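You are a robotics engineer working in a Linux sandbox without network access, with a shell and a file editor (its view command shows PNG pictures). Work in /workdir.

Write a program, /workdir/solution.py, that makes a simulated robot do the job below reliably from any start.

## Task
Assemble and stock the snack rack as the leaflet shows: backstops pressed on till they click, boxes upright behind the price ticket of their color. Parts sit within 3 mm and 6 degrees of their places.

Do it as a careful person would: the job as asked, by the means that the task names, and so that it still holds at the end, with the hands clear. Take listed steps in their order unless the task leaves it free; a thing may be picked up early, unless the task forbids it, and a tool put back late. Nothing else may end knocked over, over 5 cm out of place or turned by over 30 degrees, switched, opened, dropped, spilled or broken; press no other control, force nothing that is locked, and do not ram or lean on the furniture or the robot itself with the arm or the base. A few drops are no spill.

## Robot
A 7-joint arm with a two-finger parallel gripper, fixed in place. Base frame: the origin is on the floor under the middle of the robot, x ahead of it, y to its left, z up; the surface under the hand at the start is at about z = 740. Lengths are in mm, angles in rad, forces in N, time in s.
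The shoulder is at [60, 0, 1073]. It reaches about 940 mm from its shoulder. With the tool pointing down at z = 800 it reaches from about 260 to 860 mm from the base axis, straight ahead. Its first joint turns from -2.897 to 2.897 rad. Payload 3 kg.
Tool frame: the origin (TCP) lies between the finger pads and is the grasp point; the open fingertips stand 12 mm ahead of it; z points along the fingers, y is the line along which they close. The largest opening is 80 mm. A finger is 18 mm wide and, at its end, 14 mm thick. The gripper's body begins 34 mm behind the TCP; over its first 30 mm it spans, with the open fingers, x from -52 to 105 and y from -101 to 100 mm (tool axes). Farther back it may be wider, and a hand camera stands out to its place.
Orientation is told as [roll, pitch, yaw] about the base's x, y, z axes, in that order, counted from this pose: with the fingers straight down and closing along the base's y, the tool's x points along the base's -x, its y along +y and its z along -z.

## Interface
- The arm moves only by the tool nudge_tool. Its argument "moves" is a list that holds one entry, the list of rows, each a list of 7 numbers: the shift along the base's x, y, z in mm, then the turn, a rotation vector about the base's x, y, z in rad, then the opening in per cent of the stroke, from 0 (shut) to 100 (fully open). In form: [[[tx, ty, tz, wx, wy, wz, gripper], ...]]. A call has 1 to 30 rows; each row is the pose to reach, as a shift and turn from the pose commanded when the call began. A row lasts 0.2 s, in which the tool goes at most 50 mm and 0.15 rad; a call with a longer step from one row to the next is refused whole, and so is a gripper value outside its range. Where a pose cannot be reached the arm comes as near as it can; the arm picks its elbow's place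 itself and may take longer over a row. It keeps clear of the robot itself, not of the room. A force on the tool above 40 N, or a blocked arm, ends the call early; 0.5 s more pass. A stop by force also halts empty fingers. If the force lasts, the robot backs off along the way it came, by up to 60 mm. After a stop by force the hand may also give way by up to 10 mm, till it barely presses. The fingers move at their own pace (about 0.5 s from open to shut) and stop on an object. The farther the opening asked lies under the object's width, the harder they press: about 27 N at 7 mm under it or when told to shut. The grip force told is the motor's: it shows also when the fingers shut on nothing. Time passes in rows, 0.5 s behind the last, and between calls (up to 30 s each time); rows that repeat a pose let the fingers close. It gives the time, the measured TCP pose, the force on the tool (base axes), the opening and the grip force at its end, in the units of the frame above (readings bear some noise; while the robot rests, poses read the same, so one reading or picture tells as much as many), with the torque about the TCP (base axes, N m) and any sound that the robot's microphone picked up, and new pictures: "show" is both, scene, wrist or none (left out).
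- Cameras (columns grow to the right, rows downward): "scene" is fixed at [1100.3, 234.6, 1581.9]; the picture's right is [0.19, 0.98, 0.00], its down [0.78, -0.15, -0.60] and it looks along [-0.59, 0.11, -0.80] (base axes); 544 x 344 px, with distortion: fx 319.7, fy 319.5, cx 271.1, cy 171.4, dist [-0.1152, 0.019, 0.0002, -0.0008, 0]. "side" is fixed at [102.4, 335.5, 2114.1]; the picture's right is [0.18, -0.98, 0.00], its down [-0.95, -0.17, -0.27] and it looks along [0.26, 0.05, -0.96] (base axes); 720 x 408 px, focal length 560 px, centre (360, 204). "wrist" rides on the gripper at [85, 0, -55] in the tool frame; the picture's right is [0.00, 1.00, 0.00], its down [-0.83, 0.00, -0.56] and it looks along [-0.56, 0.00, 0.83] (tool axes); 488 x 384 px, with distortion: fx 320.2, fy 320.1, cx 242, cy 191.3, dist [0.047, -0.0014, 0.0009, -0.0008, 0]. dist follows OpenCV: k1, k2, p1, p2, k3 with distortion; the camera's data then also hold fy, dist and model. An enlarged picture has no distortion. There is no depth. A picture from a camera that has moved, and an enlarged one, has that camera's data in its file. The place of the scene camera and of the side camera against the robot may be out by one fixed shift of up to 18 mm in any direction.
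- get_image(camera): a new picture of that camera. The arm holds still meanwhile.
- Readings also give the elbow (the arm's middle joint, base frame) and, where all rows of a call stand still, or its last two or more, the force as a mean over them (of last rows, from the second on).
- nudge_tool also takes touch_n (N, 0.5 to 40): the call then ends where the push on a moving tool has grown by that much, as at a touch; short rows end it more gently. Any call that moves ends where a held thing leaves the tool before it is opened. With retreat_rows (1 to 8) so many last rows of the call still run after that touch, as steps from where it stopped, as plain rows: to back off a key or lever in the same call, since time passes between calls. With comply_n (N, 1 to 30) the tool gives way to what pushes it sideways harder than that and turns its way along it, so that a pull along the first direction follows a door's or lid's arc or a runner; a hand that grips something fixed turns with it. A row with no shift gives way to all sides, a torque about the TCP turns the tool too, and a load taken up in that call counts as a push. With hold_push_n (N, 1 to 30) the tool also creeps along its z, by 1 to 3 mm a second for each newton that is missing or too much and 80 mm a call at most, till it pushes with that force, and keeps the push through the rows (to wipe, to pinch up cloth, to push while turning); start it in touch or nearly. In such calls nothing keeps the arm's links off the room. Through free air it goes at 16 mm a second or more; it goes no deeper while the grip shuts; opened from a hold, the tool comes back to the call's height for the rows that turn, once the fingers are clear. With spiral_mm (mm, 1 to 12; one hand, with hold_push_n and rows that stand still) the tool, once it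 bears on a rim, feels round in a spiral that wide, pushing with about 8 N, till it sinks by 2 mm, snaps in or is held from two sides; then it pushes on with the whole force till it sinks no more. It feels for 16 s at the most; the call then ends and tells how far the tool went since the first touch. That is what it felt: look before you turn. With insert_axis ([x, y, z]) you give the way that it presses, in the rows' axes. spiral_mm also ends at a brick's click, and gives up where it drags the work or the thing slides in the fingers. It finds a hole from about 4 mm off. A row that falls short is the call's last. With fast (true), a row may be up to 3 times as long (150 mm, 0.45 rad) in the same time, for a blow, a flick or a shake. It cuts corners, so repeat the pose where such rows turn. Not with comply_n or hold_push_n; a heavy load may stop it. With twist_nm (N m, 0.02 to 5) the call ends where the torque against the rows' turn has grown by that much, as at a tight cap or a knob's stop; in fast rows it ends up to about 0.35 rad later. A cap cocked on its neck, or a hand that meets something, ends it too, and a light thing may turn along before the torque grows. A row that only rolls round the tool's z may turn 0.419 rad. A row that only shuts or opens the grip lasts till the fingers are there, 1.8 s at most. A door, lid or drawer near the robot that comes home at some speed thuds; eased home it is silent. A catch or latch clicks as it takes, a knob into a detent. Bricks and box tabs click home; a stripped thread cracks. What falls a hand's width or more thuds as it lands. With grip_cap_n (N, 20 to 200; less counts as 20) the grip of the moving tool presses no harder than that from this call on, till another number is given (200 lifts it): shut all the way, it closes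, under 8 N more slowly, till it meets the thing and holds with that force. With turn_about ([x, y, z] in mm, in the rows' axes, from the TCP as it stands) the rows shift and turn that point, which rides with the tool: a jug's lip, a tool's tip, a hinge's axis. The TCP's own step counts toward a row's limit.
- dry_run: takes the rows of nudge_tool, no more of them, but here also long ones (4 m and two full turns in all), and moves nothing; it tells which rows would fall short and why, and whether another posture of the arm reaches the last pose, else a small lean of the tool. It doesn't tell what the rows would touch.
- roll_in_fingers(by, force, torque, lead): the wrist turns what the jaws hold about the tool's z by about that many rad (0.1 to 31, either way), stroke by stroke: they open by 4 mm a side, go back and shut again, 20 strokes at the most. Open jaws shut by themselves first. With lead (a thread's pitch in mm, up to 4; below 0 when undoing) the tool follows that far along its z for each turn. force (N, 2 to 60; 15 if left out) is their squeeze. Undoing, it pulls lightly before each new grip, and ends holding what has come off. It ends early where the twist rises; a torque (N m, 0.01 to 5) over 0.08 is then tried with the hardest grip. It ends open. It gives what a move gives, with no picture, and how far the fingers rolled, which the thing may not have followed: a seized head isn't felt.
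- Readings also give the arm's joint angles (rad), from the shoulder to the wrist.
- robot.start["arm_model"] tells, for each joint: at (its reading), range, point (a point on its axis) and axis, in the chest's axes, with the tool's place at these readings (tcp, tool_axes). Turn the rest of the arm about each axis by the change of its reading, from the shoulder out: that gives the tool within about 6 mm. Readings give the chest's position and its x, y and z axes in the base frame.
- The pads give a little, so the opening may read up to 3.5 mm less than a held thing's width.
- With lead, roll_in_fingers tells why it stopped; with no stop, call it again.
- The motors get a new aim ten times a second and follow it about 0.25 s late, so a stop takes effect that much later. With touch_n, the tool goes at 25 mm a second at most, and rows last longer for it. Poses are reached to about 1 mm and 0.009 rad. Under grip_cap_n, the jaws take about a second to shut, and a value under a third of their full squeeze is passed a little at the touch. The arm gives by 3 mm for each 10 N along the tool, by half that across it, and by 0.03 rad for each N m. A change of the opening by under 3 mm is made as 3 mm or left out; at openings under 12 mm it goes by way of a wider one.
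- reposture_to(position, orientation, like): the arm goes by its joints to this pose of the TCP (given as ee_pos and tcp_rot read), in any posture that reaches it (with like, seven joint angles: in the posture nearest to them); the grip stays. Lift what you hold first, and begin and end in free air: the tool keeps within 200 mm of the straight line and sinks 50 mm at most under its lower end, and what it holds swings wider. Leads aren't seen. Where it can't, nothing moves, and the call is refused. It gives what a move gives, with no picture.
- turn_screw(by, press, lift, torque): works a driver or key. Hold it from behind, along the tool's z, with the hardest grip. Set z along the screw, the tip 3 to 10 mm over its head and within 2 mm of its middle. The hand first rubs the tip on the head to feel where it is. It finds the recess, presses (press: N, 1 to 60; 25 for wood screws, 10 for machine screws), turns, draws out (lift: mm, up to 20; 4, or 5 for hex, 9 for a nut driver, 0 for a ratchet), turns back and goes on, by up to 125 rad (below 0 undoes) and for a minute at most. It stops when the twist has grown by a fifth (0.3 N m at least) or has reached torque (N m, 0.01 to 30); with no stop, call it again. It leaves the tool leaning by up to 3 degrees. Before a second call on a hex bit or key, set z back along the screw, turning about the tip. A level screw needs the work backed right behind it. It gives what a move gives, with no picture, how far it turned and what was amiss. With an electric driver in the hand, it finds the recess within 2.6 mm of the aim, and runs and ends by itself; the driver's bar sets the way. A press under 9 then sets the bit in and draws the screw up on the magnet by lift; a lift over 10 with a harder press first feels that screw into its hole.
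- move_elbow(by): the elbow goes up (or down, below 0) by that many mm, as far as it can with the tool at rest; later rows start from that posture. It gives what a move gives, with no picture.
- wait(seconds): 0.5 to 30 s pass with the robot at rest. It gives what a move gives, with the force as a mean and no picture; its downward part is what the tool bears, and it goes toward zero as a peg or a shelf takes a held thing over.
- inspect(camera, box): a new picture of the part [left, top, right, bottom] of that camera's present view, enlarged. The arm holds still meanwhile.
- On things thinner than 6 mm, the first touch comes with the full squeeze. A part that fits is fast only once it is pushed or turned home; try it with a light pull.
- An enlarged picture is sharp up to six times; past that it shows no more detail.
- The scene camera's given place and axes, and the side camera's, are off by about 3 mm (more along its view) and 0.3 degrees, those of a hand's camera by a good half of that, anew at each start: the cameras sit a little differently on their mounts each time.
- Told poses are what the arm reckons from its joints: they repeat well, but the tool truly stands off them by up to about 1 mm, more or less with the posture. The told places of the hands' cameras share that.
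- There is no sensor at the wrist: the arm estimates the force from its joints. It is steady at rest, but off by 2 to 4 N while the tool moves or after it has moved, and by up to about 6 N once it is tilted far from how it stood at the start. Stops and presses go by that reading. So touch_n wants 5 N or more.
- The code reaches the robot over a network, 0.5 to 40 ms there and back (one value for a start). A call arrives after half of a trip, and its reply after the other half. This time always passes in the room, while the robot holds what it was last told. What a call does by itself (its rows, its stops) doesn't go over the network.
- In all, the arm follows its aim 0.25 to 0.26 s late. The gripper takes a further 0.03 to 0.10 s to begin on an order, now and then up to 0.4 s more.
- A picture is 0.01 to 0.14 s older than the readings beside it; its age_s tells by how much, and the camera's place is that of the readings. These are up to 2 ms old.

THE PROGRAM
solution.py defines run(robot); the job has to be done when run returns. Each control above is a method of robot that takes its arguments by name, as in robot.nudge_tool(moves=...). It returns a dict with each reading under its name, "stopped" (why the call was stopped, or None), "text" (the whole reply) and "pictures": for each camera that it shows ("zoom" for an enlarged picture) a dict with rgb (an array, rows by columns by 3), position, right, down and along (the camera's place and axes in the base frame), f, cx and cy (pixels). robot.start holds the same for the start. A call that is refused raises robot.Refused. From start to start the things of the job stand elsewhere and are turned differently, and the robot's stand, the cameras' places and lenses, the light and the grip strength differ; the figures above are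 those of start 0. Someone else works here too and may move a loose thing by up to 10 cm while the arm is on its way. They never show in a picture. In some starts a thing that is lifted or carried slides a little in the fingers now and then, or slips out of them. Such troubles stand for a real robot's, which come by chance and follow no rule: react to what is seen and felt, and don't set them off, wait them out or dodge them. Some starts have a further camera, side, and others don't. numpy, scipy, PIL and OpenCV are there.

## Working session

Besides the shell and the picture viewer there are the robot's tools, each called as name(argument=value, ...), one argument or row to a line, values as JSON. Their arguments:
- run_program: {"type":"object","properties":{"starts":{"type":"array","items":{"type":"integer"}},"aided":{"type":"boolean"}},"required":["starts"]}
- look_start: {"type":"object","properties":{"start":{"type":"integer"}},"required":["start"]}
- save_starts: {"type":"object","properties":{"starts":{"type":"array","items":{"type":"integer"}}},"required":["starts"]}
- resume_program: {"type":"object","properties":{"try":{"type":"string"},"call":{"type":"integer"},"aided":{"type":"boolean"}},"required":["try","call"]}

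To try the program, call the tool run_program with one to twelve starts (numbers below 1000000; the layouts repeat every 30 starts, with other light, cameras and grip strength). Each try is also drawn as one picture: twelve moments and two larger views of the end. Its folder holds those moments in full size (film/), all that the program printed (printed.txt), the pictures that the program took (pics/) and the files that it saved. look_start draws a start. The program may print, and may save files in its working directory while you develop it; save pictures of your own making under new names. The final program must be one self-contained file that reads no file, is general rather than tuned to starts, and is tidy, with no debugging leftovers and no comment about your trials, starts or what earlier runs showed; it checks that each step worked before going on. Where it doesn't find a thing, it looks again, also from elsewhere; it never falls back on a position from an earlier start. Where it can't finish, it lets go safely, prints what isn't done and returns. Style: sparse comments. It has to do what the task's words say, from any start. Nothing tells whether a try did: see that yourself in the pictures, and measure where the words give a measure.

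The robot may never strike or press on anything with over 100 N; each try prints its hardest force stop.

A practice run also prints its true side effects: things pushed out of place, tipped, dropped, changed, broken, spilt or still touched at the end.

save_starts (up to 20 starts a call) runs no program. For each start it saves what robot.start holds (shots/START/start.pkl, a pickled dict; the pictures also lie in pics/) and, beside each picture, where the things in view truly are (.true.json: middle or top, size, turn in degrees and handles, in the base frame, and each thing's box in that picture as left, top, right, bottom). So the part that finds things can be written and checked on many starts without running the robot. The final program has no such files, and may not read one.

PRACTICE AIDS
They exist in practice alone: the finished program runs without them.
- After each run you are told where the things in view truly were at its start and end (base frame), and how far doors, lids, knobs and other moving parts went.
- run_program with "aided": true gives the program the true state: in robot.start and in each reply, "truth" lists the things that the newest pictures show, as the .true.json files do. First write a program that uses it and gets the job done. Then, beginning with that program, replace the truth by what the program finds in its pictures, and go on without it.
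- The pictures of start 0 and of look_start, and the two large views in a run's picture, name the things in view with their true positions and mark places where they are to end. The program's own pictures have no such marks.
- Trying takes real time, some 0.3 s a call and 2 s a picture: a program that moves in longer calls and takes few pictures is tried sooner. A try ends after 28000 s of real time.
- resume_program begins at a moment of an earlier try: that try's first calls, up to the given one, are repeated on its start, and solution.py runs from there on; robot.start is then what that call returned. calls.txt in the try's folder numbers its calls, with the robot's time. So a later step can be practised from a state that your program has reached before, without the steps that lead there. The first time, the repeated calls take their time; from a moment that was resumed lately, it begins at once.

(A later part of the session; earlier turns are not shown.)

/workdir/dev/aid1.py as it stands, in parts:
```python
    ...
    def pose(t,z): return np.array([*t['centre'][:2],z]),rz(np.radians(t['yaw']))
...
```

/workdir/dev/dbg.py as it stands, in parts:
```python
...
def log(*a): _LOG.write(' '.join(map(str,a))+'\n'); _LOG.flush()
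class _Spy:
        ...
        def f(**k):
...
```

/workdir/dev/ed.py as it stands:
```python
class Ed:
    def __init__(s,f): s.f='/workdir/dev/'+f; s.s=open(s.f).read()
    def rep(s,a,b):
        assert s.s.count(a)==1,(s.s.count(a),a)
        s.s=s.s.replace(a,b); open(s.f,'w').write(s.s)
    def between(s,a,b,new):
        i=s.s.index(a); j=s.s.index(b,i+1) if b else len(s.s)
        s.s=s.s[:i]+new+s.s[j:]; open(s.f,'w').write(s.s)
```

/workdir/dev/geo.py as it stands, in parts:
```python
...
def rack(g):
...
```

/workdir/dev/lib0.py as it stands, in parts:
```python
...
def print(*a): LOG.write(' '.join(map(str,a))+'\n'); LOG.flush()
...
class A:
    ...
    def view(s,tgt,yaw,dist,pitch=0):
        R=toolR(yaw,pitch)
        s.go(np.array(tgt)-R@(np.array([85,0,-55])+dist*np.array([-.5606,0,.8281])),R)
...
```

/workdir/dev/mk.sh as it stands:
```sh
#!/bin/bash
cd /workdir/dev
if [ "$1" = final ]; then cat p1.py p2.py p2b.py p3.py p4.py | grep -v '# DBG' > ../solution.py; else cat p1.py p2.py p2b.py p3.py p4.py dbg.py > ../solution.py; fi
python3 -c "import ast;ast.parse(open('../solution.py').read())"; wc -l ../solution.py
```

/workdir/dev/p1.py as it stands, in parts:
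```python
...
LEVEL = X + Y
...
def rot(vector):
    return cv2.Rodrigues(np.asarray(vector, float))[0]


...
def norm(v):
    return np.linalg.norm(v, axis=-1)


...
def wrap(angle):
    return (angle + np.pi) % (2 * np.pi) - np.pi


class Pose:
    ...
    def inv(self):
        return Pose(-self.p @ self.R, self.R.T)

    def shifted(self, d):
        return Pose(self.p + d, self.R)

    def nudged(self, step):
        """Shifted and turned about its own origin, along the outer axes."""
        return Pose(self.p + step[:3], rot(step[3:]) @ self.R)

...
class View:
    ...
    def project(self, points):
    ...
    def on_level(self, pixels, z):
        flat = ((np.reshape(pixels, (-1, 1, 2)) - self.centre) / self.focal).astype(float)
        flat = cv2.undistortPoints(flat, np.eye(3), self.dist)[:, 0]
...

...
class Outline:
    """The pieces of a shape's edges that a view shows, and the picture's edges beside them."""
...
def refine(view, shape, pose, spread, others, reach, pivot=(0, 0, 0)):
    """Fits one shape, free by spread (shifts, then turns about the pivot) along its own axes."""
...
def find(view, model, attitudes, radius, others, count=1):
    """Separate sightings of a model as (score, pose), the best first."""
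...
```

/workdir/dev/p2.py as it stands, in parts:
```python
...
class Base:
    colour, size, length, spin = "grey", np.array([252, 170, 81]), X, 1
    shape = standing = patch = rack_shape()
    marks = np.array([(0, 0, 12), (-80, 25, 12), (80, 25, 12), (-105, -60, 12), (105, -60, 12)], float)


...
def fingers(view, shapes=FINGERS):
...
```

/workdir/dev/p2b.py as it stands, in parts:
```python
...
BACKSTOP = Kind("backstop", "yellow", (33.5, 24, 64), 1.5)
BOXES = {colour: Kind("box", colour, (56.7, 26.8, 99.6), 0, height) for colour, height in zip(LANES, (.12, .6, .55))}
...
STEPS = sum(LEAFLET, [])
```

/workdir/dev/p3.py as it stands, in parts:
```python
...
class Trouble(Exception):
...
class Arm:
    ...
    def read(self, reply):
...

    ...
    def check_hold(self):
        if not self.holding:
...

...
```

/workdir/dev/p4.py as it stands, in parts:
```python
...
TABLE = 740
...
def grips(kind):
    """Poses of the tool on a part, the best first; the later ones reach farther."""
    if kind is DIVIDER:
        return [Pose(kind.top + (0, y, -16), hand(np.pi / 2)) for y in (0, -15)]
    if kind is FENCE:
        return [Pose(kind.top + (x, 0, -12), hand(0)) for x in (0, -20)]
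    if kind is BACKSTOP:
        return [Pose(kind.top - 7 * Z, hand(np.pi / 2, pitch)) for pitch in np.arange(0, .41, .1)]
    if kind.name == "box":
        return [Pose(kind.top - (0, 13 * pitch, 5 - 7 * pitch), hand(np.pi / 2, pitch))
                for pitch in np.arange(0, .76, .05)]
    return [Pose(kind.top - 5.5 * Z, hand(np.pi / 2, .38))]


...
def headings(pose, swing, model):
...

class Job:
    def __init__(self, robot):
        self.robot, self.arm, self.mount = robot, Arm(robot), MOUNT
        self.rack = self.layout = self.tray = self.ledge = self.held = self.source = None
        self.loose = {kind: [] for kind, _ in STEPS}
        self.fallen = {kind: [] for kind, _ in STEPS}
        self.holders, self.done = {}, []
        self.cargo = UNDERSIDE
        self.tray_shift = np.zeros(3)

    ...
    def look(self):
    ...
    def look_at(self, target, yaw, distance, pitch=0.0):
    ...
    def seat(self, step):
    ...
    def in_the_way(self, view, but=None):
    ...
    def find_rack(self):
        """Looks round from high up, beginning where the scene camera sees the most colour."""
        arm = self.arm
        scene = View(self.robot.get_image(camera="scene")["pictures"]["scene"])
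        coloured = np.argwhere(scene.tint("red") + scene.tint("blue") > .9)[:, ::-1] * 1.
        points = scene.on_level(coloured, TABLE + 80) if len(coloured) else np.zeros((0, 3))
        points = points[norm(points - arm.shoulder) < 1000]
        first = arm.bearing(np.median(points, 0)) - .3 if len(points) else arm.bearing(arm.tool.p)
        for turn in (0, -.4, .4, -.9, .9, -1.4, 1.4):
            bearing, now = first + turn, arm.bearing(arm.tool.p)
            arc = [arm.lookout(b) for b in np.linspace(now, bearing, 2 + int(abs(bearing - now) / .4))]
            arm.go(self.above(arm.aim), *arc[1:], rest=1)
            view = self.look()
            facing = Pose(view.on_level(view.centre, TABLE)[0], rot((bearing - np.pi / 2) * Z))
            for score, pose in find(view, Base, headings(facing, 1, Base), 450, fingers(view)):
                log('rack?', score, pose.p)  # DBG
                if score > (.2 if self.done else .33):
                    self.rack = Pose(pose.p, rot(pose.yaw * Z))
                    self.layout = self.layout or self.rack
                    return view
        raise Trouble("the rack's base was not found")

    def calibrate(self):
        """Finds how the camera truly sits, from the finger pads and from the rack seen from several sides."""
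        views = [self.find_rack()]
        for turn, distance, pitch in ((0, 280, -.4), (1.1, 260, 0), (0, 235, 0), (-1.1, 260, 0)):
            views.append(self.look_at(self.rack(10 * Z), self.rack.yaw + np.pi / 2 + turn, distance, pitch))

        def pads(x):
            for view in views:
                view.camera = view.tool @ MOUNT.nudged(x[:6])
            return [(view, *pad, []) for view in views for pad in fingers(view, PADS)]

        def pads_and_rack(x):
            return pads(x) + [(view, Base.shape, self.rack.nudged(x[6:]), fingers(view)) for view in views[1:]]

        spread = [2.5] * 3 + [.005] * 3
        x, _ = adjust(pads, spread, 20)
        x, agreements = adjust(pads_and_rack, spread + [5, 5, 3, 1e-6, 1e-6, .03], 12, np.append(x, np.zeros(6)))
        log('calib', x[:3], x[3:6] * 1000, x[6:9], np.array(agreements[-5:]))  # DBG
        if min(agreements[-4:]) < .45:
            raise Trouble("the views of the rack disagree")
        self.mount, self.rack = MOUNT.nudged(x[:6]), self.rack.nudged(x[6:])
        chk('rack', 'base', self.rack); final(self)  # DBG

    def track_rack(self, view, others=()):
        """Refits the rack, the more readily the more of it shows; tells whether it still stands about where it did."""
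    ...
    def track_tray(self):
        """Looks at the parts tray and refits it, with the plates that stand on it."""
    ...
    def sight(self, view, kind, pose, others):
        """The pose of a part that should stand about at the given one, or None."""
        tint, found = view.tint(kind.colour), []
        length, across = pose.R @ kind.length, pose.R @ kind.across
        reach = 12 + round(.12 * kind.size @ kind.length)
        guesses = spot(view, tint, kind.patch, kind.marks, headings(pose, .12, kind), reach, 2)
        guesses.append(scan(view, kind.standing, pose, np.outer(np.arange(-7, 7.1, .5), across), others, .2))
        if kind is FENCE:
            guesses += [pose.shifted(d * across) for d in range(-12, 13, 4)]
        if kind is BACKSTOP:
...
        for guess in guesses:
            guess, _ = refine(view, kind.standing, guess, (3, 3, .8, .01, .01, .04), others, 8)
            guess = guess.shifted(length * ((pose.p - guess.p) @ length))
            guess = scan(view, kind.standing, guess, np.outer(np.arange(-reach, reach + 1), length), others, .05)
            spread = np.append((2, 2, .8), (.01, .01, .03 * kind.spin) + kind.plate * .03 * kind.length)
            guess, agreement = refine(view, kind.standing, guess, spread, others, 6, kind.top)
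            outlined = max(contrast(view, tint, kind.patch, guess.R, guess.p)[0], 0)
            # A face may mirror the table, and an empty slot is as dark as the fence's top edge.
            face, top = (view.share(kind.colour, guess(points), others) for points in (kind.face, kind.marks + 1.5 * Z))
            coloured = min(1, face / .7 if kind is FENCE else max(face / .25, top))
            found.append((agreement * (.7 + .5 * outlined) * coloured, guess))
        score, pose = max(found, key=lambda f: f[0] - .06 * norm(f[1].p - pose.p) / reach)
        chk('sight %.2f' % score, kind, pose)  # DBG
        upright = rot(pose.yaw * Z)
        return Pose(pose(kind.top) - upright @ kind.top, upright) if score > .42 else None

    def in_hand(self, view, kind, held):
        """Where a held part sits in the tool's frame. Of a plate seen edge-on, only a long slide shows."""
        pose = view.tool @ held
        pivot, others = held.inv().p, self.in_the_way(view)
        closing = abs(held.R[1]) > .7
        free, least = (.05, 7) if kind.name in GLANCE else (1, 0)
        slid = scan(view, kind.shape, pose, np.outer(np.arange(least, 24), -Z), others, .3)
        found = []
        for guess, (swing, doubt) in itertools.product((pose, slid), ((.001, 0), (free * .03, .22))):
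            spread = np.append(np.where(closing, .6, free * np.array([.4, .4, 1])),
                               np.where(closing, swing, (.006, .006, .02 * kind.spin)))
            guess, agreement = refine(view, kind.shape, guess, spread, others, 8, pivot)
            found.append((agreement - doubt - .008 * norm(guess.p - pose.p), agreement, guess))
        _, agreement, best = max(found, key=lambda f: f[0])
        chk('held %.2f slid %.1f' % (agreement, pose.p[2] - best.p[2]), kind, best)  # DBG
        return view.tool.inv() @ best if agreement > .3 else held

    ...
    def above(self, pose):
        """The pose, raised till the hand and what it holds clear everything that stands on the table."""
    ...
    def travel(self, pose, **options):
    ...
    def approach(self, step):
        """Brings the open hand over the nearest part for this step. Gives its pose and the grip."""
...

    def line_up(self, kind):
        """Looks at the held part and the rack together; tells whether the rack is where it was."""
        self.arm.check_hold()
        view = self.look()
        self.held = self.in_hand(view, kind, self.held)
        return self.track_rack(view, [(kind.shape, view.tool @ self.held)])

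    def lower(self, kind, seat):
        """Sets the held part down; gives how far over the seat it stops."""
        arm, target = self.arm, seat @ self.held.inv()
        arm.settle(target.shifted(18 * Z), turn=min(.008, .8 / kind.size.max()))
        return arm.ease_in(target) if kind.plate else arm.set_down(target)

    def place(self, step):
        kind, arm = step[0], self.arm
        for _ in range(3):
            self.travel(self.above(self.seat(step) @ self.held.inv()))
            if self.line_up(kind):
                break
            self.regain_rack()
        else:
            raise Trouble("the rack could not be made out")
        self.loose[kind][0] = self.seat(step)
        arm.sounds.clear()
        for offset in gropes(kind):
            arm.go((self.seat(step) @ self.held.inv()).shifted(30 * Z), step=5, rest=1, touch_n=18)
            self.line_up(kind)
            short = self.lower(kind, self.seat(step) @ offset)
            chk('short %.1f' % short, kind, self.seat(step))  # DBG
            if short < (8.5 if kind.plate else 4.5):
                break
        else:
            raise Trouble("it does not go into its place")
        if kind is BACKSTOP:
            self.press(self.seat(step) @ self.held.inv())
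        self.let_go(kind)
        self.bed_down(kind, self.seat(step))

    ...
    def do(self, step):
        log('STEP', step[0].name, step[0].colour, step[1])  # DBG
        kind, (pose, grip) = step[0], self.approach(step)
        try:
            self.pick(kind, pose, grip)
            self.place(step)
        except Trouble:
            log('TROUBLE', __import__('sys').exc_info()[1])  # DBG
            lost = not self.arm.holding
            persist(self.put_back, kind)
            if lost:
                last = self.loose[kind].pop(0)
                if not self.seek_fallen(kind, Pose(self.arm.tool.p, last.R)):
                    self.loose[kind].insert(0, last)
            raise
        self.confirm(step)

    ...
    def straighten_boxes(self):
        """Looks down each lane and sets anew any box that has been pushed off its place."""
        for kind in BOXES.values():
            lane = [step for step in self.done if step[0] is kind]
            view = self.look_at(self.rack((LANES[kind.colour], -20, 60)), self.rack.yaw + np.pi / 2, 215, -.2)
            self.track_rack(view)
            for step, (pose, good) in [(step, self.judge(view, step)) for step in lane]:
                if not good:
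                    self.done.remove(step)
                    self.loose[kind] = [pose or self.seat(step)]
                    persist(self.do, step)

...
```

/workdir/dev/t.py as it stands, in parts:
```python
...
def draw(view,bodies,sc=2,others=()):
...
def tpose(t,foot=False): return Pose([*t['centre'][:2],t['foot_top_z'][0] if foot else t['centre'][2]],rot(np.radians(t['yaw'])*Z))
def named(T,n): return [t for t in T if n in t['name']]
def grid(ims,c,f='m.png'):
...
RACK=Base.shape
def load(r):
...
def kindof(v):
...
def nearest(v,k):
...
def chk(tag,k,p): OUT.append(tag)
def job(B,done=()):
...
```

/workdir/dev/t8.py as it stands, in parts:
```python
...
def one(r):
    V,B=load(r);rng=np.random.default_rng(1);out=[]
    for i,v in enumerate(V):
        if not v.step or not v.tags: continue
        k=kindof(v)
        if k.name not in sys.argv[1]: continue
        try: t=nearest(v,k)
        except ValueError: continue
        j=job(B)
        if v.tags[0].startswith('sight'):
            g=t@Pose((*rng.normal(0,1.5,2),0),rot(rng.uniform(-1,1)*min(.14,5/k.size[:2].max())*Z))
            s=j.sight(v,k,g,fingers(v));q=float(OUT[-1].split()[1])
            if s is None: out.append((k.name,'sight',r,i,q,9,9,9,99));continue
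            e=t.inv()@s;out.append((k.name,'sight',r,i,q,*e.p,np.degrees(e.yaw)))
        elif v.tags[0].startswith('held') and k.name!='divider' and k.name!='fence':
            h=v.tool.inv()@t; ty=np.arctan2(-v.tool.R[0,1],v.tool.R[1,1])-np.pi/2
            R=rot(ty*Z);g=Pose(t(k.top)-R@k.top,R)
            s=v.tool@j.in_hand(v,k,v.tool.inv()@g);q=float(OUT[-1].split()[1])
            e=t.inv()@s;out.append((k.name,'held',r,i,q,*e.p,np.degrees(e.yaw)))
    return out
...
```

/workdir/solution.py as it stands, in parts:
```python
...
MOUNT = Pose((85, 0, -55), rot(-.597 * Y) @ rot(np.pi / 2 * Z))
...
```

View /workdir/m.png

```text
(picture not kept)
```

```bash
cd /workdir; cat > /tmp/e.py <<'E'
import sys;sys.path.insert(0,'/workdir/dev')
from ed import Ed
e=Ed('p4.py')
e.rep('''        if kind is BACKSTOP:
            guesses += headings(pose, .24, kind)
''','''        if kind is BACKSTOP:
            guesses = [turned for guess in guesses for turned in headings(guess, .12, kind)]
        if not kind.plate and pose.p[2] < TABLE + 7:
            guesses += [guess.shifted(view.on_level(view.project(guess.p), TABLE)[0] - guess.p) for guess in guesses]
''')
e.rep('(3, 3, .8, .01, .01, .04 * kind.spin), others, 8)','(3, 3, .8, .01, .01, .04), others, 8)')
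E
python3 /tmp/e.py; cat > dev/t7.py <<'E'
exec(open('dev/t.py').read())
V,B=load('runs/024_start108');j=job(B)
n=0
for i,v in enumerate(V):
    if v.tags and v.tags[0].startswith('sight') and 'backstop' in v.tags[0] and n<16:
        n+=1
        g=v.tool@(Pose(45*Z)@grips(BACKSTOP)[0]).inv();g=Pose(g.p,rot(g.yaw*Z));t=time.time()
        s=j.sight(v,BACKSTOP,g,fingers(v));print(i,OUT[-1],s and s.p,s and np.degrees(s.yaw).round(1),round(time.time()-t,1))
E
python3 dev/t7.py; sed -i 's/g=t@Pose((\*rng.normal(0,1.5,2),0),/g=t@Pose((*rng.normal(0,2.5,2),0),/' dev/t8.py; OMP_NUM_THREADS=1 python3 dev/t8.py backstop,box runs/016_* runs/015_*
```

```text
26 sight 0.93 [260.43 667.79 743.63] -52.1 1.0
37 sight 0.94 [259.93 667.43 742.81] -50.2 1.0
52 sight 0.95 [315.58 598.91 742.72] -51.9 1.0
67 sight 0.03 None None 0.2
99 sight 0.95 [278.13 499.31 739.62] -45.0 1.0
131 sight 0.94 [278.2  499.24 739.61] -44.7 1.0
163 sight 0.94 [277.91 499.4  739.45] -44.8 0.9
191 sight 0.93 [278.15 499.39 739.43] -45.0 0.9
226 sight 0.94 [277.8  499.22 739.6 ] -44.6 1.0
255 sight 0.95 [278.   499.39 739.58] -44.7 1.0
284 sight 0.95 [369.55 529.47 743.41] -51.6 1.0
301 sight 0.93 [369.53 529.45 743.41] -50.9 1.0
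316 sight 0.94 [367.63 530.03 743.64] -47.3 0.7
344 sight 0.92 [367.4  530.02 743.78] -47.1 0.7
373 sight 0.95 [365.51 529.37 743.83] -43.6 0.6
398 sight 0.93 [366.47 530.41 742.29] -44.0 0.7
('backstop', 'held') 230 q [0.67 0.76 0.81] med [-0.12  0.09 -0.88  0.19] p90 [0.88 0.4  1.74 1.07] bad 3
    runs/015_start20 20 [ 0.74 -0.13  0.43  0.29  2.56]
    runs/015_start20 22 [ 0.7   1.11  0.33 -0.09 -2.25]
    runs/015_start27 19 [ 0.77  0.63  0.41 -0.62  2.1 ]
('backstop', 'sight') 90 q [0.87 0.93 0.95] med [-0.22  0.73 -0.9  -0.08] p90 [0.73 1.59 2.49 0.64] bad 1
    runs/016_start78 23 [ 0.94 -0.29  2.55 -2.49  0.16]
('box', 'held') 445 q [0.6  0.72 0.84] med [-0.11  0.08 -0.45  0.03] p90 [0.95 0.58 1.32 0.6 ] bad 0
('box', 'sight') 177 q [0.   0.   0.94] med [-0.04 -0.37 -0.12  0.03] p90 [ 9.  9.  9. 99.] bad 21
    runs/015_start16 70 [ 0.  9.  9.  9. 99.]
    runs/015_start16 72 [ 0.  9.  9.  9. 99.]
    runs/015_start16 74 [ 0.  9.  9.  9. 99.]
    runs/015_start16 76 [ 0.  9.  9.  9. 99.]
    runs/015_start16 78 [ 0.  9.  9.  9. 99.]
    runs/015_start16 80 [ 0.  9.  9.  9. 99.]
```

```bash
cd /workdir; cat > /tmp/e.py <<'E'
import sys;sys.path.insert(0,'/workdir/dev')
from ed import Ed
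e=Ed('p4.py')
e.rep('f[0] - .06 * norm(f[1].p - pose.p) / reach)','f[0] - .06 * norm((f[1].p - pose.p) * (1, 1, 4)) / reach)')
e.rep('''        if not kind.plate and pose.p[2] < TABLE + 7:
''','''        # What is taken to stand on its tray may stand on the bare table.
        if not kind.plate and pose.p[2] < TABLE + 7:
''')
E
python3 /tmp/e.py; python3 dev/t7.py | awk '{printf "%s %s %s| ", $3,$(NF-2),$(NF-1)}'; echo; OMP_NUM_THREADS=1 python3 dev/t8.py backstop,box $(ls -d runs/016_* runs/015_* | grep -v 015_start16); bash dev/mk.sh
```

```text
0.93 743.63] -52.1| 0.94 742.91] -50.3| 0.95 742.72] -51.9| 0.03 None None| 0.95 739.62] -45.0| 0.94 739.61] -44.7| 0.94 739.45] -44.8| 0.93 739.43] -45.0| 0.94 ] -44.6| 0.95 739.58] -44.7| 0.95 743.41] -51.6| 0.93 743.41] -50.9| 0.94 743.64] -47.3| 0.92 743.78] -47.1| 0.95 743.83] -43.6| 0.93 743.58] -43.6| 
('backstop', 'held') 219 q [0.67 0.76 0.81] med [-0.12  0.1  -0.84  0.2 ] p90 [0.89 0.4  1.69 1.08] bad 3
    runs/015_start20 20 [ 0.74 -0.13  0.43  0.29  2.56]
    runs/015_start20 22 [ 0.7   1.11  0.33 -0.09 -2.25]
    runs/015_start27 19 [ 0.77  0.63  0.41 -0.62  2.1 ]
('backstop', 'sight') 86 q [0.86 0.92 0.94] med [-0.22  0.61 -0.87 -0.08] p90 [0.71 1.32 1.34 0.64] bad 0
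('box', 'held') 429 q [0.6  0.72 0.84] med [-0.12  0.09 -0.45  0.01] p90 [0.97 0.57 1.35 0.6 ] bad 0
('box', 'sight') 150 q [0.66 0.9  0.94] med [-0.15 -0.47 -0.14 -0.  ] p90 [0.95 1.24 0.84 0.4 ] bad 1
    runs/015_start26 65 [ 0.95 -1.96 -1.72 -1.38  0.03]
1522 ../solution.py
```

```bash
cd /workdir; cat > dev/t7.py <<'E'
exec(open('dev/t.py').read())
V,B=load('runs/024_start108');j=job(B,STEPS[:2])
R=Pose((625.7,477.3,739.2),rot(np.radians(-48.7)*Z))
idx=[i for i,v in enumerate(V) if 'track' in v.tag or 'rack?' in v.tag]
print([(i,[t[:11] for t in V[i].tags if 'rack' in t]) for i in idx if i>240])
i0=[i for i in idx if 'rack?' in V[i].tag][-1]
i1=[i for i in idx if 'track 0.32' in V[i].tag][0]
grid([draw(V[i],[(RACK,R)],sc=1.5,others=fingers(V[i])) for i in (i0+1,i1)],2)
E
python3 dev/t7.py
```

```text
[(257, ['track 0.12 ']), (259, ['rack? 0.128']), (260, ['rack? 0.385']), (262, ['track 0.64 ']), (263, ['track 0.63 ']), (425, ['track 0.40 ']), (426, ['track 0.32 ']), (427, ['track 0.32 ']), (428, ['track 0.32 ']), (429, ['track 0.32 ']), (430, ['track 0.35 ']), (431, ['track 0.33 ']), (432, ['track 0.34 '])]
```

View /workdir/m.png

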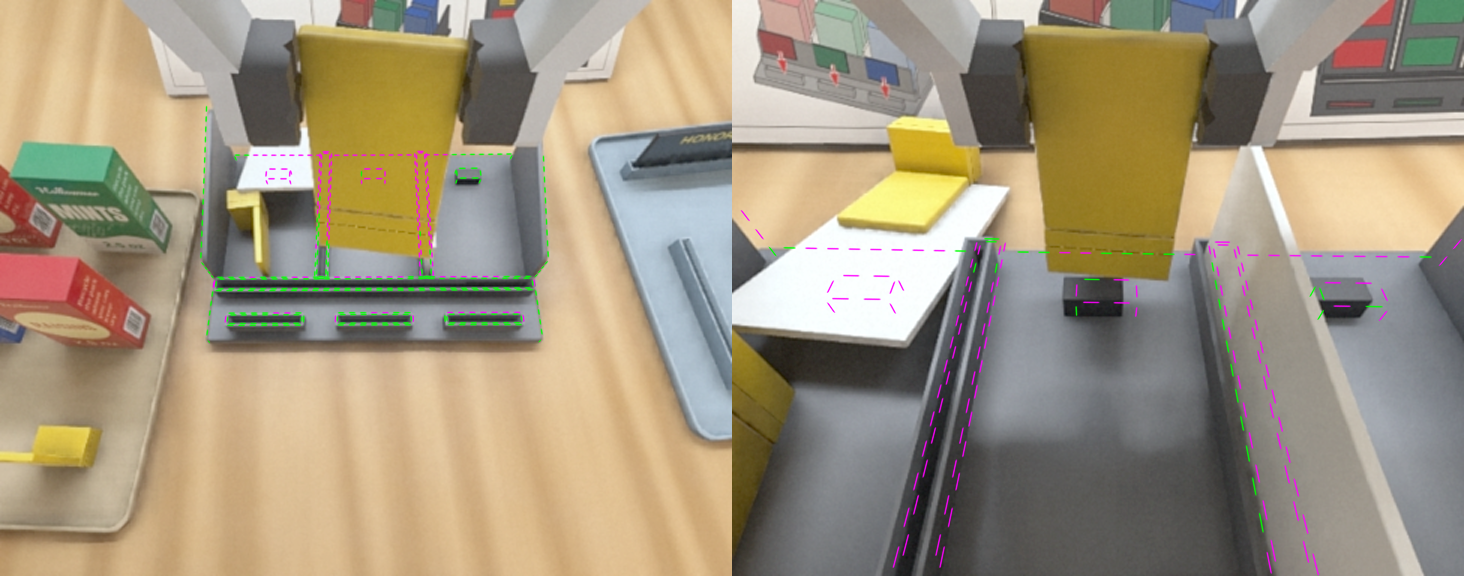

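```bash
cd /workdir; python3 - <<'E'
import re,glob,numpy as np,collections
S=collections.defaultdict(list)
for r in glob.glob('runs/024_*')+glob.glob('runs/016_*')+glob.glob('runs/015_*'):
    if '108' in r: continue
    n=0
    for l in open(r+'/log.txt'):
        if l.startswith('STEP'): st=l.split()[1]+(l.split()[-1] if 'box' in l else '');n=0;post=False
        if l.startswith('   short'): post=True
        if l.startswith('   track'):
            S[st,'post' if post else min(n,1)].append((float(l.split()[1]),r[5:]));n+=1
for k in sorted(S,key=str):
    a=sorted(S[k]);print(k,len(a),[x[0] for x in a[:5]],a[0][1],'med',a[len(a)//2][0])
E
grep -c 'rack?' runs/0{15,16,24}_*/log.txt | grep -v ':1$'
```

```text
('backstop', 'post') 110 [0.6, 0.61, 0.62, 0.65, 0.65] 024_start105 med 0.81
('backstop', 0) 104 [0.71, 0.72, 0.72, 0.74, 0.74] 016_start66 med 0.8
('backstop', 1) 102 [0.6, 0.6, 0.61, 0.62, 0.63] 016_start61 med 0.76
('box-19.2)', 'post') 195 [0.55, 0.55, 0.61, 0.62, 0.63] 015_start17 med 0.81
('box-19.2)', 0) 102 [0.53, 0.65, 0.68, 0.69, 0.7] 024_start107 med 0.82
('box-19.2)', 1) 102 [0.55, 0.62, 0.66, 0.66, 0.7] 015_start28 med 0.83
('box23)', 'post') 100 [0.45, 0.45, 0.48, 0.53, 0.55] 016_start67 med 0.68
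('box23)', 0) 100 [0.53, 0.57, 0.57, 0.58, 0.58] 024_start107 med 0.69
('box23)', 1) 100 [0.5, 0.51, 0.52, 0.56, 0.56] 015_start20 med 0.74
('divider', 'post') 66 [0.76, 0.77, 0.77, 0.78, 0.78] 015_start21 med 0.87
('divider', 0) 66 [0.78, 0.78, 0.79, 0.81, 0.82] 016_start67 med 0.86
('divider', 1) 66 [0.73, 0.75, 0.75, 0.75, 0.76] 024_start102 med 0.82
('fence', 'post') 32 [0.63, 0.63, 0.63, 0.64, 0.64] 016_start61 med 0.68
('fence', 0) 32 [0.62, 0.63, 0.65, 0.65, 0.66] 024_start101 med 0.72
('fence', 1) 32 [0.58, 0.6, 0.63, 0.63, 0.63] 024_start102 med 0.69
('ticket', 'post') 98 [0.46, 0.46, 0.47, 0.48, 0.49] 016_start83 med 0.65
('ticket', 0) 95 [0.57, 0.57, 0.57, 0.6, 0.6] 015_start49 med 0.72
('ticket', 1) 93 [0.56, 0.56, 0.56, 0.56, 0.56] 015_start26 med 0.66
runs/015_start20/log.txt:2
runs/016_start82/log.txt:2
runs/024_start108/log.txt:3
```

```bash
cd /workdir; cat > dev/t9.py <<'E'
# offline: track_rack from disturbed rack poses
import sys;exec(open('dev/t.py').read())
from multiprocessing import Pool
cv2.setNumThreads(1)
def one(r):
    V,B=load(r);rng=np.random.default_rng(1);out=[];last=None
    for i,v in enumerate(V):
        if 'track' in v.tag and 'held' in v.tag and v.step!=last:
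            last=v.step;k=kindof(v);T=named(v.truth,'base')
            if not T: continue
            t=tpose(T[0]);t=Pose((*t.p[:2],B.p[2]),t.R)
            n=[i for i,s in enumerate(STEPS) if '%s %s %s'%(s[0].name,s[0].colour,s[1])==v.step][0]
            for d in (0,1.5,3,4.5,6,10,20,40,80):
                j=job(t@Pose(rot(rng.uniform(0,7)*Z)@X*d,rot(rng.uniform(-1,1)*d/300*Z)),STEPS[:n])
                j.track_rack(v,[(k.shape,nearest(v,k))]);q=float(OUT[-1].split()[1])
                out.append((d,q,norm(j.seat(STEPS[n]).p-t((*STEPS[n][1],12))),n))
    return out
with Pool(2) as p: O=np.array(sum(p.map(one,sys.argv[1:]),[]))
for d in np.unique(O[:,0]):
    a=O[O[:,0]==d];bad=a[:,2]>2
    print(d,len(a),'good',(~bad).sum(),'bad with q>',[(t,int((a[bad,1]>t).sum())) for t in (.3,.4,.47,.55)])
E
OMP_NUM_THREADS=1 python3 dev/t9.py runs/016_start6*
```

```text
0.0 75 good 72 bad with q> [(0.3, 3), (0.4, 3), (0.47, 3), (0.55, 3)]
1.5 75 good 72 bad with q> [(0.3, 3), (0.4, 3), (0.47, 3), (0.55, 3)]
3.0 75 good 43 bad with q> [(0.3, 32), (0.4, 31), (0.47, 27), (0.55, 20)]
4.5 75 good 22 bad with q> [(0.3, 50), (0.4, 41), (0.47, 29), (0.55, 22)]
6.0 75 good 6 bad with q> [(0.3, 61), (0.4, 46), (0.47, 30), (0.55, 13)]
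10.0 75 good 0 bad with q> [(0.3, 37), (0.4, 16), (0.47, 5), (0.55, 2)]
20.0 75 good 0 bad with q> [(0.3, 10), (0.4, 1), (0.47, 1), (0.55, 0)]
40.0 75 good 0 bad with q> [(0.3, 3), (0.4, 0), (0.47, 0), (0.55, 0)]
80.0 75 good 0 bad with q> [(0.3, 6), (0.4, 0), (0.47, 0), (0.55, 0)]
```

```bash
cd /workdir; cat > /tmp/e.py <<'E'
import sys;sys.path.insert(0,'/workdir/dev')
from ed import Ed
e=Ed('p4.py')
e.between('    def track_rack(','    def track_tray(','''    def fit_rack(self, view, others):
        """The rack's pose near its last one, and how well it agrees; it is held to have moved only on good grounds."""
        stayed = refine(view, Base.shape, self.rack, (1.5, 1.5, .01, 1e-5, 1e-5, .01), others, 6)
        moved = max((refine(view, Base.shape, self.rack @ Pose((x, y, 0)), (4, 4, .01, 1e-5, 1e-5, .03), others, 8)
                     for x, y in itertools.product((-6, 0, 6), repeat=2)), key=lambda f: f[1])
        return moved if moved[1] > stayed[1] + .07 else stayed

    def track_rack(self, view, others=()):
        """Refits the rack, the more readily the more of it shows. Gives how well it agrees with the view."""
        others = self.in_the_way(view) + list(others)
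        pose, agreement = self.fit_rack(view, others)
        if agreement > .4:
            change = np.append((pose.p - self.rack.p) * LEVEL, wrap(pose.yaw - self.rack.yaw) * Z)
            shown = agreement * len(Outline(view, Base.shape, pose, others).points)
            self.rack = self.rack.nudged(change * min(1, shown / (45 if norm(change) > 2.5 else 150)) ** 2)
        chk('track %.2f' % agreement, 'base', self.rack)  # DBG
        return agreement

    def regain_rack(self):
        for lost in (False, True):
            if lost:
                self.find_rack()
            view = self.look_at(self.rack((0, -40, 10)), self.rack.yaw + np.pi / 2, 380, -.2)
            if self.track_rack(view, [(self.carried.shape, view.tool @ self.held)]) > .55:
                return

''')
E
python3 /tmp/e.py; OMP_NUM_THREADS=1 python3 dev/t9.py runs/016_start6*; cat > dev/t10.py <<'E'
# offline: does track_rack drift off a true pose?
import sys;exec(open('dev/t.py').read())
from multiprocessing import Pool
cv2.setNumThreads(1)
def one(r):
    V,B=load(r);out=[];last=None;c=0
    for i,v in enumerate(V):
        if 'track' in v.tag and v.step:
            c=c+1 if v.step==last else 0;last=v.step;k=kindof(v);T=named(v.truth,'base')
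            if not T or v.tag.count('sight')>1: continue
            t=tpose(T[0]);t=Pose((*t.p[:2],B.p[2]),t.R)
            n=[i for i,s in enumerate(STEPS) if '%s %s %s'%(s[0].name,s[0].colour,s[1])==v.step][0]
            if norm(B.p-t.p)<2: t=B
            j=job(t,STEPS[:n]);o=j.in_the_way(v)+[(k.shape,nearest(v,k))]
            p,q=j.fit_rack(v,o);shown=q*len(Outline(v,RACK,p,o).points)
            out.append((n,min(c,2),shown,norm((p.p-t.p)[:2]),q))
    return out
with Pool(2) as p: O=np.array(sum(p.map(one,sys.argv[1:]),[]))
for n in range(15):
    print(n,*['| shown %3d..%3d move %.1f (%d)'%(a[:,2].min(),a[:,2].max(),a[:,3].max(),(a[:,3]>2.5).sum()) for c in range(3) for a in [O[(O[:,0]==n)&(O[:,1]==c)]] if len(a)])
E
OMP_NUM_THREADS=1 python3 dev/t10.py runs/016_start*
```

```text
0.0 75 good 70 bad with q> [(0.3, 5), (0.4, 5), (0.47, 5), (0.55, 5)]
1.5 75 good 69 bad with q> [(0.3, 6), (0.4, 6), (0.47, 6), (0.55, 6)]
3.0 75 good 53 bad with q> [(0.3, 22), (0.4, 22), (0.47, 22), (0.55, 20)]
4.5 75 good 60 bad with q> [(0.3, 15), (0.4, 15), (0.47, 14), (0.55, 12)]
6.0 75 good 57 bad with q> [(0.3, 18), (0.4, 18), (0.47, 17), (0.55, 12)]
10.0 75 good 41 bad with q> [(0.3, 33), (0.4, 25), (0.47, 18), (0.55, 11)]
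20.0 75 good 0 bad with q> [(0.3, 43), (0.4, 17), (0.47, 12), (0.55, 2)]
40.0 75 good 0 bad with q> [(0.3, 20), (0.4, 9), (0.47, 6), (0.55, 3)]
80.0 75 good 0 bad with q> [(0.3, 10), (0.4, 3), (0.47, 0), (0.55, 0)]
0 | shown 241..279 move 0.4 (0) | shown 172..200 move 0.3 (0) | shown 146..198 move 0.5 (0)
1 | shown 211..246 move 0.7 (0) | shown 142..157 move 0.4 (0) | shown  85..118 move 1.1 (0)
2 | shown  87..101 move 0.6 (0) | shown  49.. 66 move 0.5 (0) | shown  57..101 move 0.6 (0)
3 | shown 116..121 move 0.6 (0) | shown  51.. 71 move 0.5 (0) | shown  58.. 75 move 0.4 (0)
4 | shown  77.. 83 move 1.2 (0) | shown  38.. 44 move 0.9 (0) | shown  43.. 83 move 0.8 (0)
5 | shown 140..210 move 0.7 (0) | shown 105..120 move 1.0 (0) | shown  98..118 move 1.1 (0)
6 | shown 105..131 move 0.8 (0) | shown  36.. 76 move 6.5 (1) | shown  44.. 94 move 6.4 (4)
7 | shown  23.. 79 move 8.3 (4) | shown  25.. 59 move 8.1 (8) | shown  31.. 72 move 7.9 (6)
8 | shown  21.. 87 move 8.0 (4) | shown  27.. 65 move 8.0 (4) | shown  26.. 86 move 8.1 (11)
9 | shown 161..190 move 0.8 (0) | shown 129..151 move 0.5 (0) | shown 151..180 move 0.6 (0)
10 | shown  66..159 move 0.5 (0) | shown  96..117 move 0.5 (0) | shown 108..130 move 0.7 (0)
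11 | shown  16..155 move 1.0 (0) | shown  36..115 move 1.3 (0) | shown  32..123 move 0.8 (0)
12 | shown  95..109 move 1.1 (0) | shown  64.. 79 move 1.5 (0) | shown  54.. 98 move 1.5 (0)
13 | shown  91..113 move 0.8 (0) | shown  59..107 move 1.0 (0) | shown  53.. 69 move 1.0 (0)
14 | shown  87..105 move 0.8 (0) | shown  49.. 55 move 1.4 (0) | shown  28.. 36 move 1.2 (0)
```

```bash
cd /workdir; cat > dev/ev2.py <<'E'
import sys,pickle,glob,numpy as np,re
for r in sys.argv[1:]:
    try: T=pickle.load(open(r+'/tr.pkl','rb'))
    except Exception: continue
    last={};o=[]
    for t in T:
        if not isinstance(t,dict) or not t.get('truth'): continue
        names=[x['name'] for x in t['truth']]
        for x in t['truth']:
            k=x['name'];c=np.array(x['centre'])
            if names.count(k)>1: continue
            if k in last:
                c0,p0,n0,y0=last[k];d=np.linalg.norm((c-c0)[:2])
                if d>6 and abs(c[2]-c0[2])<6 and ('base' in k or (np.linalg.norm(c-t['p'])>130 and np.linalg.norm(c0-p0)>130 and d<130)): o.append('%s %dmm %ddeg #%d-%d'%(k[:14],d,x['yaw']-y0,n0,t.get('n',0)))
            last[k]=c,np.array(t['p']),t.get('n',0),x['yaw']
    if o and len(o)<4: print(r[5:],o)
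E
python3 dev/ev2.py runs/009_* runs/01[0-6]_* | head -40; ls -d runs/009_* runs/01[0-6]_* | wc -l
```

```text
009_start18 ['front fence 121mm 0deg #154-155', 'green price ti 121mm 0deg #154-155']
010_start2 ['front fence 26mm 0deg #159-160']
010_start8 ['front fence 74mm 0deg #141-142']
010_start9 ['front fence 97mm 0deg #141-142']
011_start2 ['snack rack bas 73mm -14deg #6-8']
011_start8 ['front fence 74mm 0deg #134-135']
011_start9 ['front fence 97mm 0deg #141-142']
013_start12 ['front fence 109mm 0deg #130-131']
013_start2 ['front fence 25mm 0deg #131-132', 'green price ti 25mm 0deg #131-132']
013_start9 ['front fence 97mm 0deg #141-142', 'green price ti 97mm 0deg #141-142']
014_start14 ['front fence 69mm 0deg #81-82', 'green price ti 69mm 0deg #81-82', 'front fence 70mm 0deg #224-225']
015_start16 ['front fence 82mm 0deg #148-149']
015_start17 ['front fence 77mm 0deg #137-138', 'green price ti 77mm 0deg #137-138']
015_start20 ['front fence 41mm 1deg #166-167']
015_start21 ['front fence 53mm 0deg #149-150']
015_start24 ['front fence 85mm 0deg #137-138', 'green price ti 85mm 0deg #137-138']
015_start26 ['front fence 53mm -1deg #138-139', 'green price ti 54mm -1deg #138-139']
015_start27 ['front fence 85mm 0deg #135-136']
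015_start28 ['front fence 13mm 0deg #158-159']
015_start35 ['front fence 87mm 0deg #176-177']
015_start44 ['front fence 97mm 1deg #136-137']
015_start49 ['front fence 114mm 0deg #158-159']
016_start70 ['front fence 41mm 0deg #203-204']
016_start75 ['front fence 70mm 0deg #151-152', 'green price ti 69mm 0deg #151-152']
016_start78 ['front fence 125mm 1deg #141-142', 'green price ti 125mm 1deg #141-142']
016_start82 ['front fence 13mm 0deg #143-144', 'green price ti 14mm 0deg #143-144']
44
```

```bash
cd /workdir; cat > /tmp/e.py <<'E'
import sys;sys.path.insert(0,'/workdir/dev')
from ed import Ed
e=Ed('p4.py')
e.between('    def fit_rack(','    def track_tray(','''    def track_rack(self, view, others=()):
        """Refits the rack, the more readily the more of it shows. Gives how well it agrees with the view."""
        others = self.in_the_way(view) + list(others)
        pose, agreement = refine(view, Base.shape, self.rack, (1.5, 1.5, .01, 1e-5, 1e-5, .01), others, 6)
        if agreement > .4:
            change = np.append((pose.p - self.rack.p) * LEVEL, wrap(pose.yaw - self.rack.yaw) * Z)
            shown = agreement * len(Outline(view, Base.shape, pose, others).points)
            self.rack = self.rack.nudged(change * (1 if norm(change) > 2.5 else min(1, shown / 150) ** 2))
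        chk('track %.2f' % agreement, 'base', self.rack)  # DBG
        return agreement

    def check_rack(self):
        """Looks at the whole rack with the empty hand, and finds it anew if it has been moved."""
        for _ in range(3):
            view = self.look_at(self.rack((0, -20, 10)), self.rack.yaw + np.pi / 2, 330, -.2)
            starts = [self.rack @ Pose((x, y, 0)) for x, y in itertools.product((-7, 0, 7), repeat=2)]
            pose, agreement = max((refine(view, Base.shape, start, (4, 4, .01, 1e-5, 1e-5, .04), self.in_the_way(view), 8)
                                   for start in starts), key=lambda f: f[1])
            chk('check %.2f moved %.1f' % (agreement, norm(pose(Base.marks) - self.rack(Base.marks)).max()), 'base', pose)  # DBG
            if agreement > .55:
                if norm(pose(Base.marks) - self.rack(Base.marks)).max() > 2:
                    self.rack = pose
                return
            self.find_rack()
        raise Trouble("the rack could not be made out")

''')
e.between('    def line_up(','    def lower(','''    def line_up(self, kind):
        """Looks at the held part and the rack together. Gives how well the rack agrees with where it was."""
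        self.arm.check_hold()
        view = self.look()
        self.held = self.in_hand(view, kind, self.held)
        return self.track_rack(view, [(kind.shape, view.tool @ self.held)])

''')
e.rep('''        for _ in range(3):
            self.travel(self.above(self.seat(step) @ self.held.inv()))
            if self.line_up(kind):
                break
            self.regain_rack()
        else:
            raise Trouble("the rack could not be made out")
''','''        self.travel(self.above(self.seat(step) @ self.held.inv()))
        if self.line_up(kind) < (.3 if self.begun.count(step) > 1 else .47):
            raise Trouble("the rack is not where it was")
''')
e.rep('''        kind, (pose, grip) = step[0], self.approach(step)
''','''        if step in self.begun:
            self.check_rack()
        self.begun.append(step)
        kind, (pose, grip) = step[0], self.approach(step)
''')
e.rep('self.holders, self.done = {}, []','self.holders, self.begun, self.done = {}, [], []')
e.rep('''        for kind in BOXES.values():
            lane =''','''        self.check_rack()
        for kind in BOXES.values():
            lane =''')
e.rep('''                    self.rack = Pose(pose.p, rot(pose.yaw * Z))
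''','''                    self.rack = Pose((*pose.p[:2], (self.rack or pose).p[2]), rot(pose.yaw * Z))
''')
e=Ed('p2.py')
e.rep('[(0, 0, 12), (-80, 25, 12), (80, 25, 12), (-105, -60, 12), (105, -60, 12)]','[(x, -62, 12) for x in (-40, -116, 116, 40)]')
E
python3 /tmp/e.py; grep -n "regain\|carried\|fit_rack" dev/p4.py; cat > dev/t9.py <<'E'
# offline: first finding of the rack
import sys;exec(open('dev/t.py').read())
from multiprocessing import Pool
cv2.setNumThreads(1)
def one(r):
    V,B=load(r);o=[]
    for v in V[:6]:
        if 'rack?' in v.tag:
            b=np.arctan2(-v.tool.R[0,1],v.tool.R[1,1]);t=time.time()
            facing = Pose(v.on_level(v.centre, TABLE)[0], rot((b - np.pi / 2) * Z))
            for s,p in find(v, Base, headings(facing, 1, Base), 450, fingers(v)): o.append('%s>%.2f/%.0f'%(v.tag.split()[1][:4],s,norm(p.p-B.p)))
    return ' '.join(o)
with Pool(2) as p: print(' | '.join(p.map(one,sys.argv[1:])))
E
OMP_NUM_THREADS=1 python3 dev/t9.py runs/016_* runs/015_* runs/024_*
```

```text
Still running in the background as job /tmp/bash_jobs.1000/994788e422e2 (pid 8756).
```

```bash
ps aux --sort=-%cpu | head -5 | cut -c1-150; free -m; cat /tmp/bash_jobs.1000/994788e422e2/std*; kill -- -$(cat /tmp/bash_jobs.1000/994788e422e2/pid)
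```

```text
USER       PID %CPU %MEM    VSZ   RSS TTY      STAT START   TIME COMMAND
root         1  0.3  0.3  66004 13912 ?        S<Ll 07:59   2:04 /process_api --firecracker-init --addr 0.0.0.0:2024 --max-ws-buffer-size 32768 --bloc
root        51  0.2  0.0      0     0 ?        S    07:59   1:14 [kswapd0]
               total        used        free      shared  buff/cache   available
Mem:            3984        3973         109          13          53          11
Swap:              0           0           0
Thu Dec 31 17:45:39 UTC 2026
```

```bash
cd /workdir; df -h . | tail -1; OMP_NUM_THREADS=1 timeout 400 python3 dev/t9.py runs/016_* runs/015_* $(ls -d runs/024_* | grep -v 108)
```

```text
/dev/vda        252G  7.6G   74G  10% /
0.47>0.47/0 | 0.38>0.38/1 | 0.46>0.48/1 | 0.48>0.49/1 | 0.44>0.45/1 | 0.50>0.51/0 | 0.44>0.45/0 | 0.44>0.45/0 | 0.44>0.44/1 | 0.38>0.39/1 | 0.32>0.33/1 0.34>0.35/1 | 0.43>0.43/1 | 0.44>0.45/0 | 0.47>0.48/3 | 0.32>0.34/1 0.36>0.38/1 | 0.38>0.39/1 | 0.42>0.42/1 | 0.47>0.48/1 | 0.45>0.46/0 | 0.36>0.37/1 | 0.33>0.34/2 | 0.41>0.42/2 | 0.46>0.47/1 | 0.48>0.49/1 | 0.35>0.35/1 | 0.42>0.42/0 | 0.43>0.44/1 | 0.42>0.44/0 | 0.47>0.48/1 | 0.39>0.41/1 | 0.41>0.43/1 | 0.44>0.45/1 | 0.38>0.39/1
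```

```bash
cd /workdir; cat > /tmp/e.py <<'E'
import sys;sys.path.insert(0,'/workdir/dev')
from ed import Ed
e=Ed('p4.py')
e.rep('''        for turn in (0, -.4, .4, -.9, .9, -1.4, 1.4):
''','''        found = []
        for turn in (0, -.4, .4, -.9, .9, -1.4, 1.4):
''')
e.between('''            for score, pose in find(view, Base,''','    def calibrate(','''            found += [(*sighting, view) for sighting in find(view, Base, headings(facing, 1, Base), 450, fingers(view))]
            log('rack?', [(round(f[0], 2), f[1].p) for f in found[-1:]])  # DBG
            if found and found[-1][0] > .3:
                break
        score, pose, view = max(found, key=lambda f: f[0], default=(0, None, None))
        if score < .12:
            raise Trouble("the rack's base was not found")
        self.rack = Pose((*pose.p[:2], (self.rack if self.begun else pose).p[2]), rot(pose.yaw * Z))
        return view

''')
e.rep('''        self.mount, self.rack = MOUNT.nudged(x[:6]), self.rack.nudged(x[6:])
''','''        self.mount, self.rack = MOUNT.nudged(x[:6]), self.rack.nudged(x[6:])
''')
e.rep('''        views = [self.find_rack()]
''','''        views = [self.find_rack()]
        if not self.layout or norm(self.layout.p - self.rack.p) > 120:
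            self.layout = self.rack
''')
e.rep('''            starts = [self.rack @ Pose((x, y, 0)) for x, y in itertools.product((-7, 0, 7), repeat=2)]
            pose, agreement = max((refine(view, Base.shape, start, (4, 4, .01, 1e-5, 1e-5, .04), self.in_the_way(view), 8)
                                   for start in starts), key=lambda f: f[1])
''','''            starts = [self.rack @ Pose((x, y, 0)) for x, y in itertools.product((-7, 0, 7), repeat=2)]
            fits = [refine(view, Base.shape, start, (4, 4, .01, 1e-5, 1e-5, .04), self.in_the_way(view), 8)
                    for start in starts]
            pose, agreement = max(fits, key=lambda f: f[1])
''')
E
python3 /tmp/e.py; cat > dev/x5.py <<'E'

# test hook: the believed rack pose is falsified before some placements
_place=Job.place; _rng=[None]; _hit=set()
def _p(self,step):
    if _rng[0] is None: _rng[0]=np.random.default_rng(int(abs(self.rack.p[0])*10)); _rng.append({int(_rng[0].integers(a,b)) for a,b in ((1,6),(6,9),(9,15))})
    n=STEPS.index(step);r=_rng[0]
    if n in _rng[1] and n not in _hit:
        _hit.add(n);d=r.choice([25,50,80]);self.rack=self.rack@Pose(rot(r.uniform(0,7)*Z)@X*d,rot(r.uniform(-1,1)*d/350*Z));log('FALSIFIED',n,d)
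    return _place(self,step)
Job.place=_p
E
bash dev/mk.sh; cat dev/x5.py >> solution.py
```

```text
1538 ../solution.py
```

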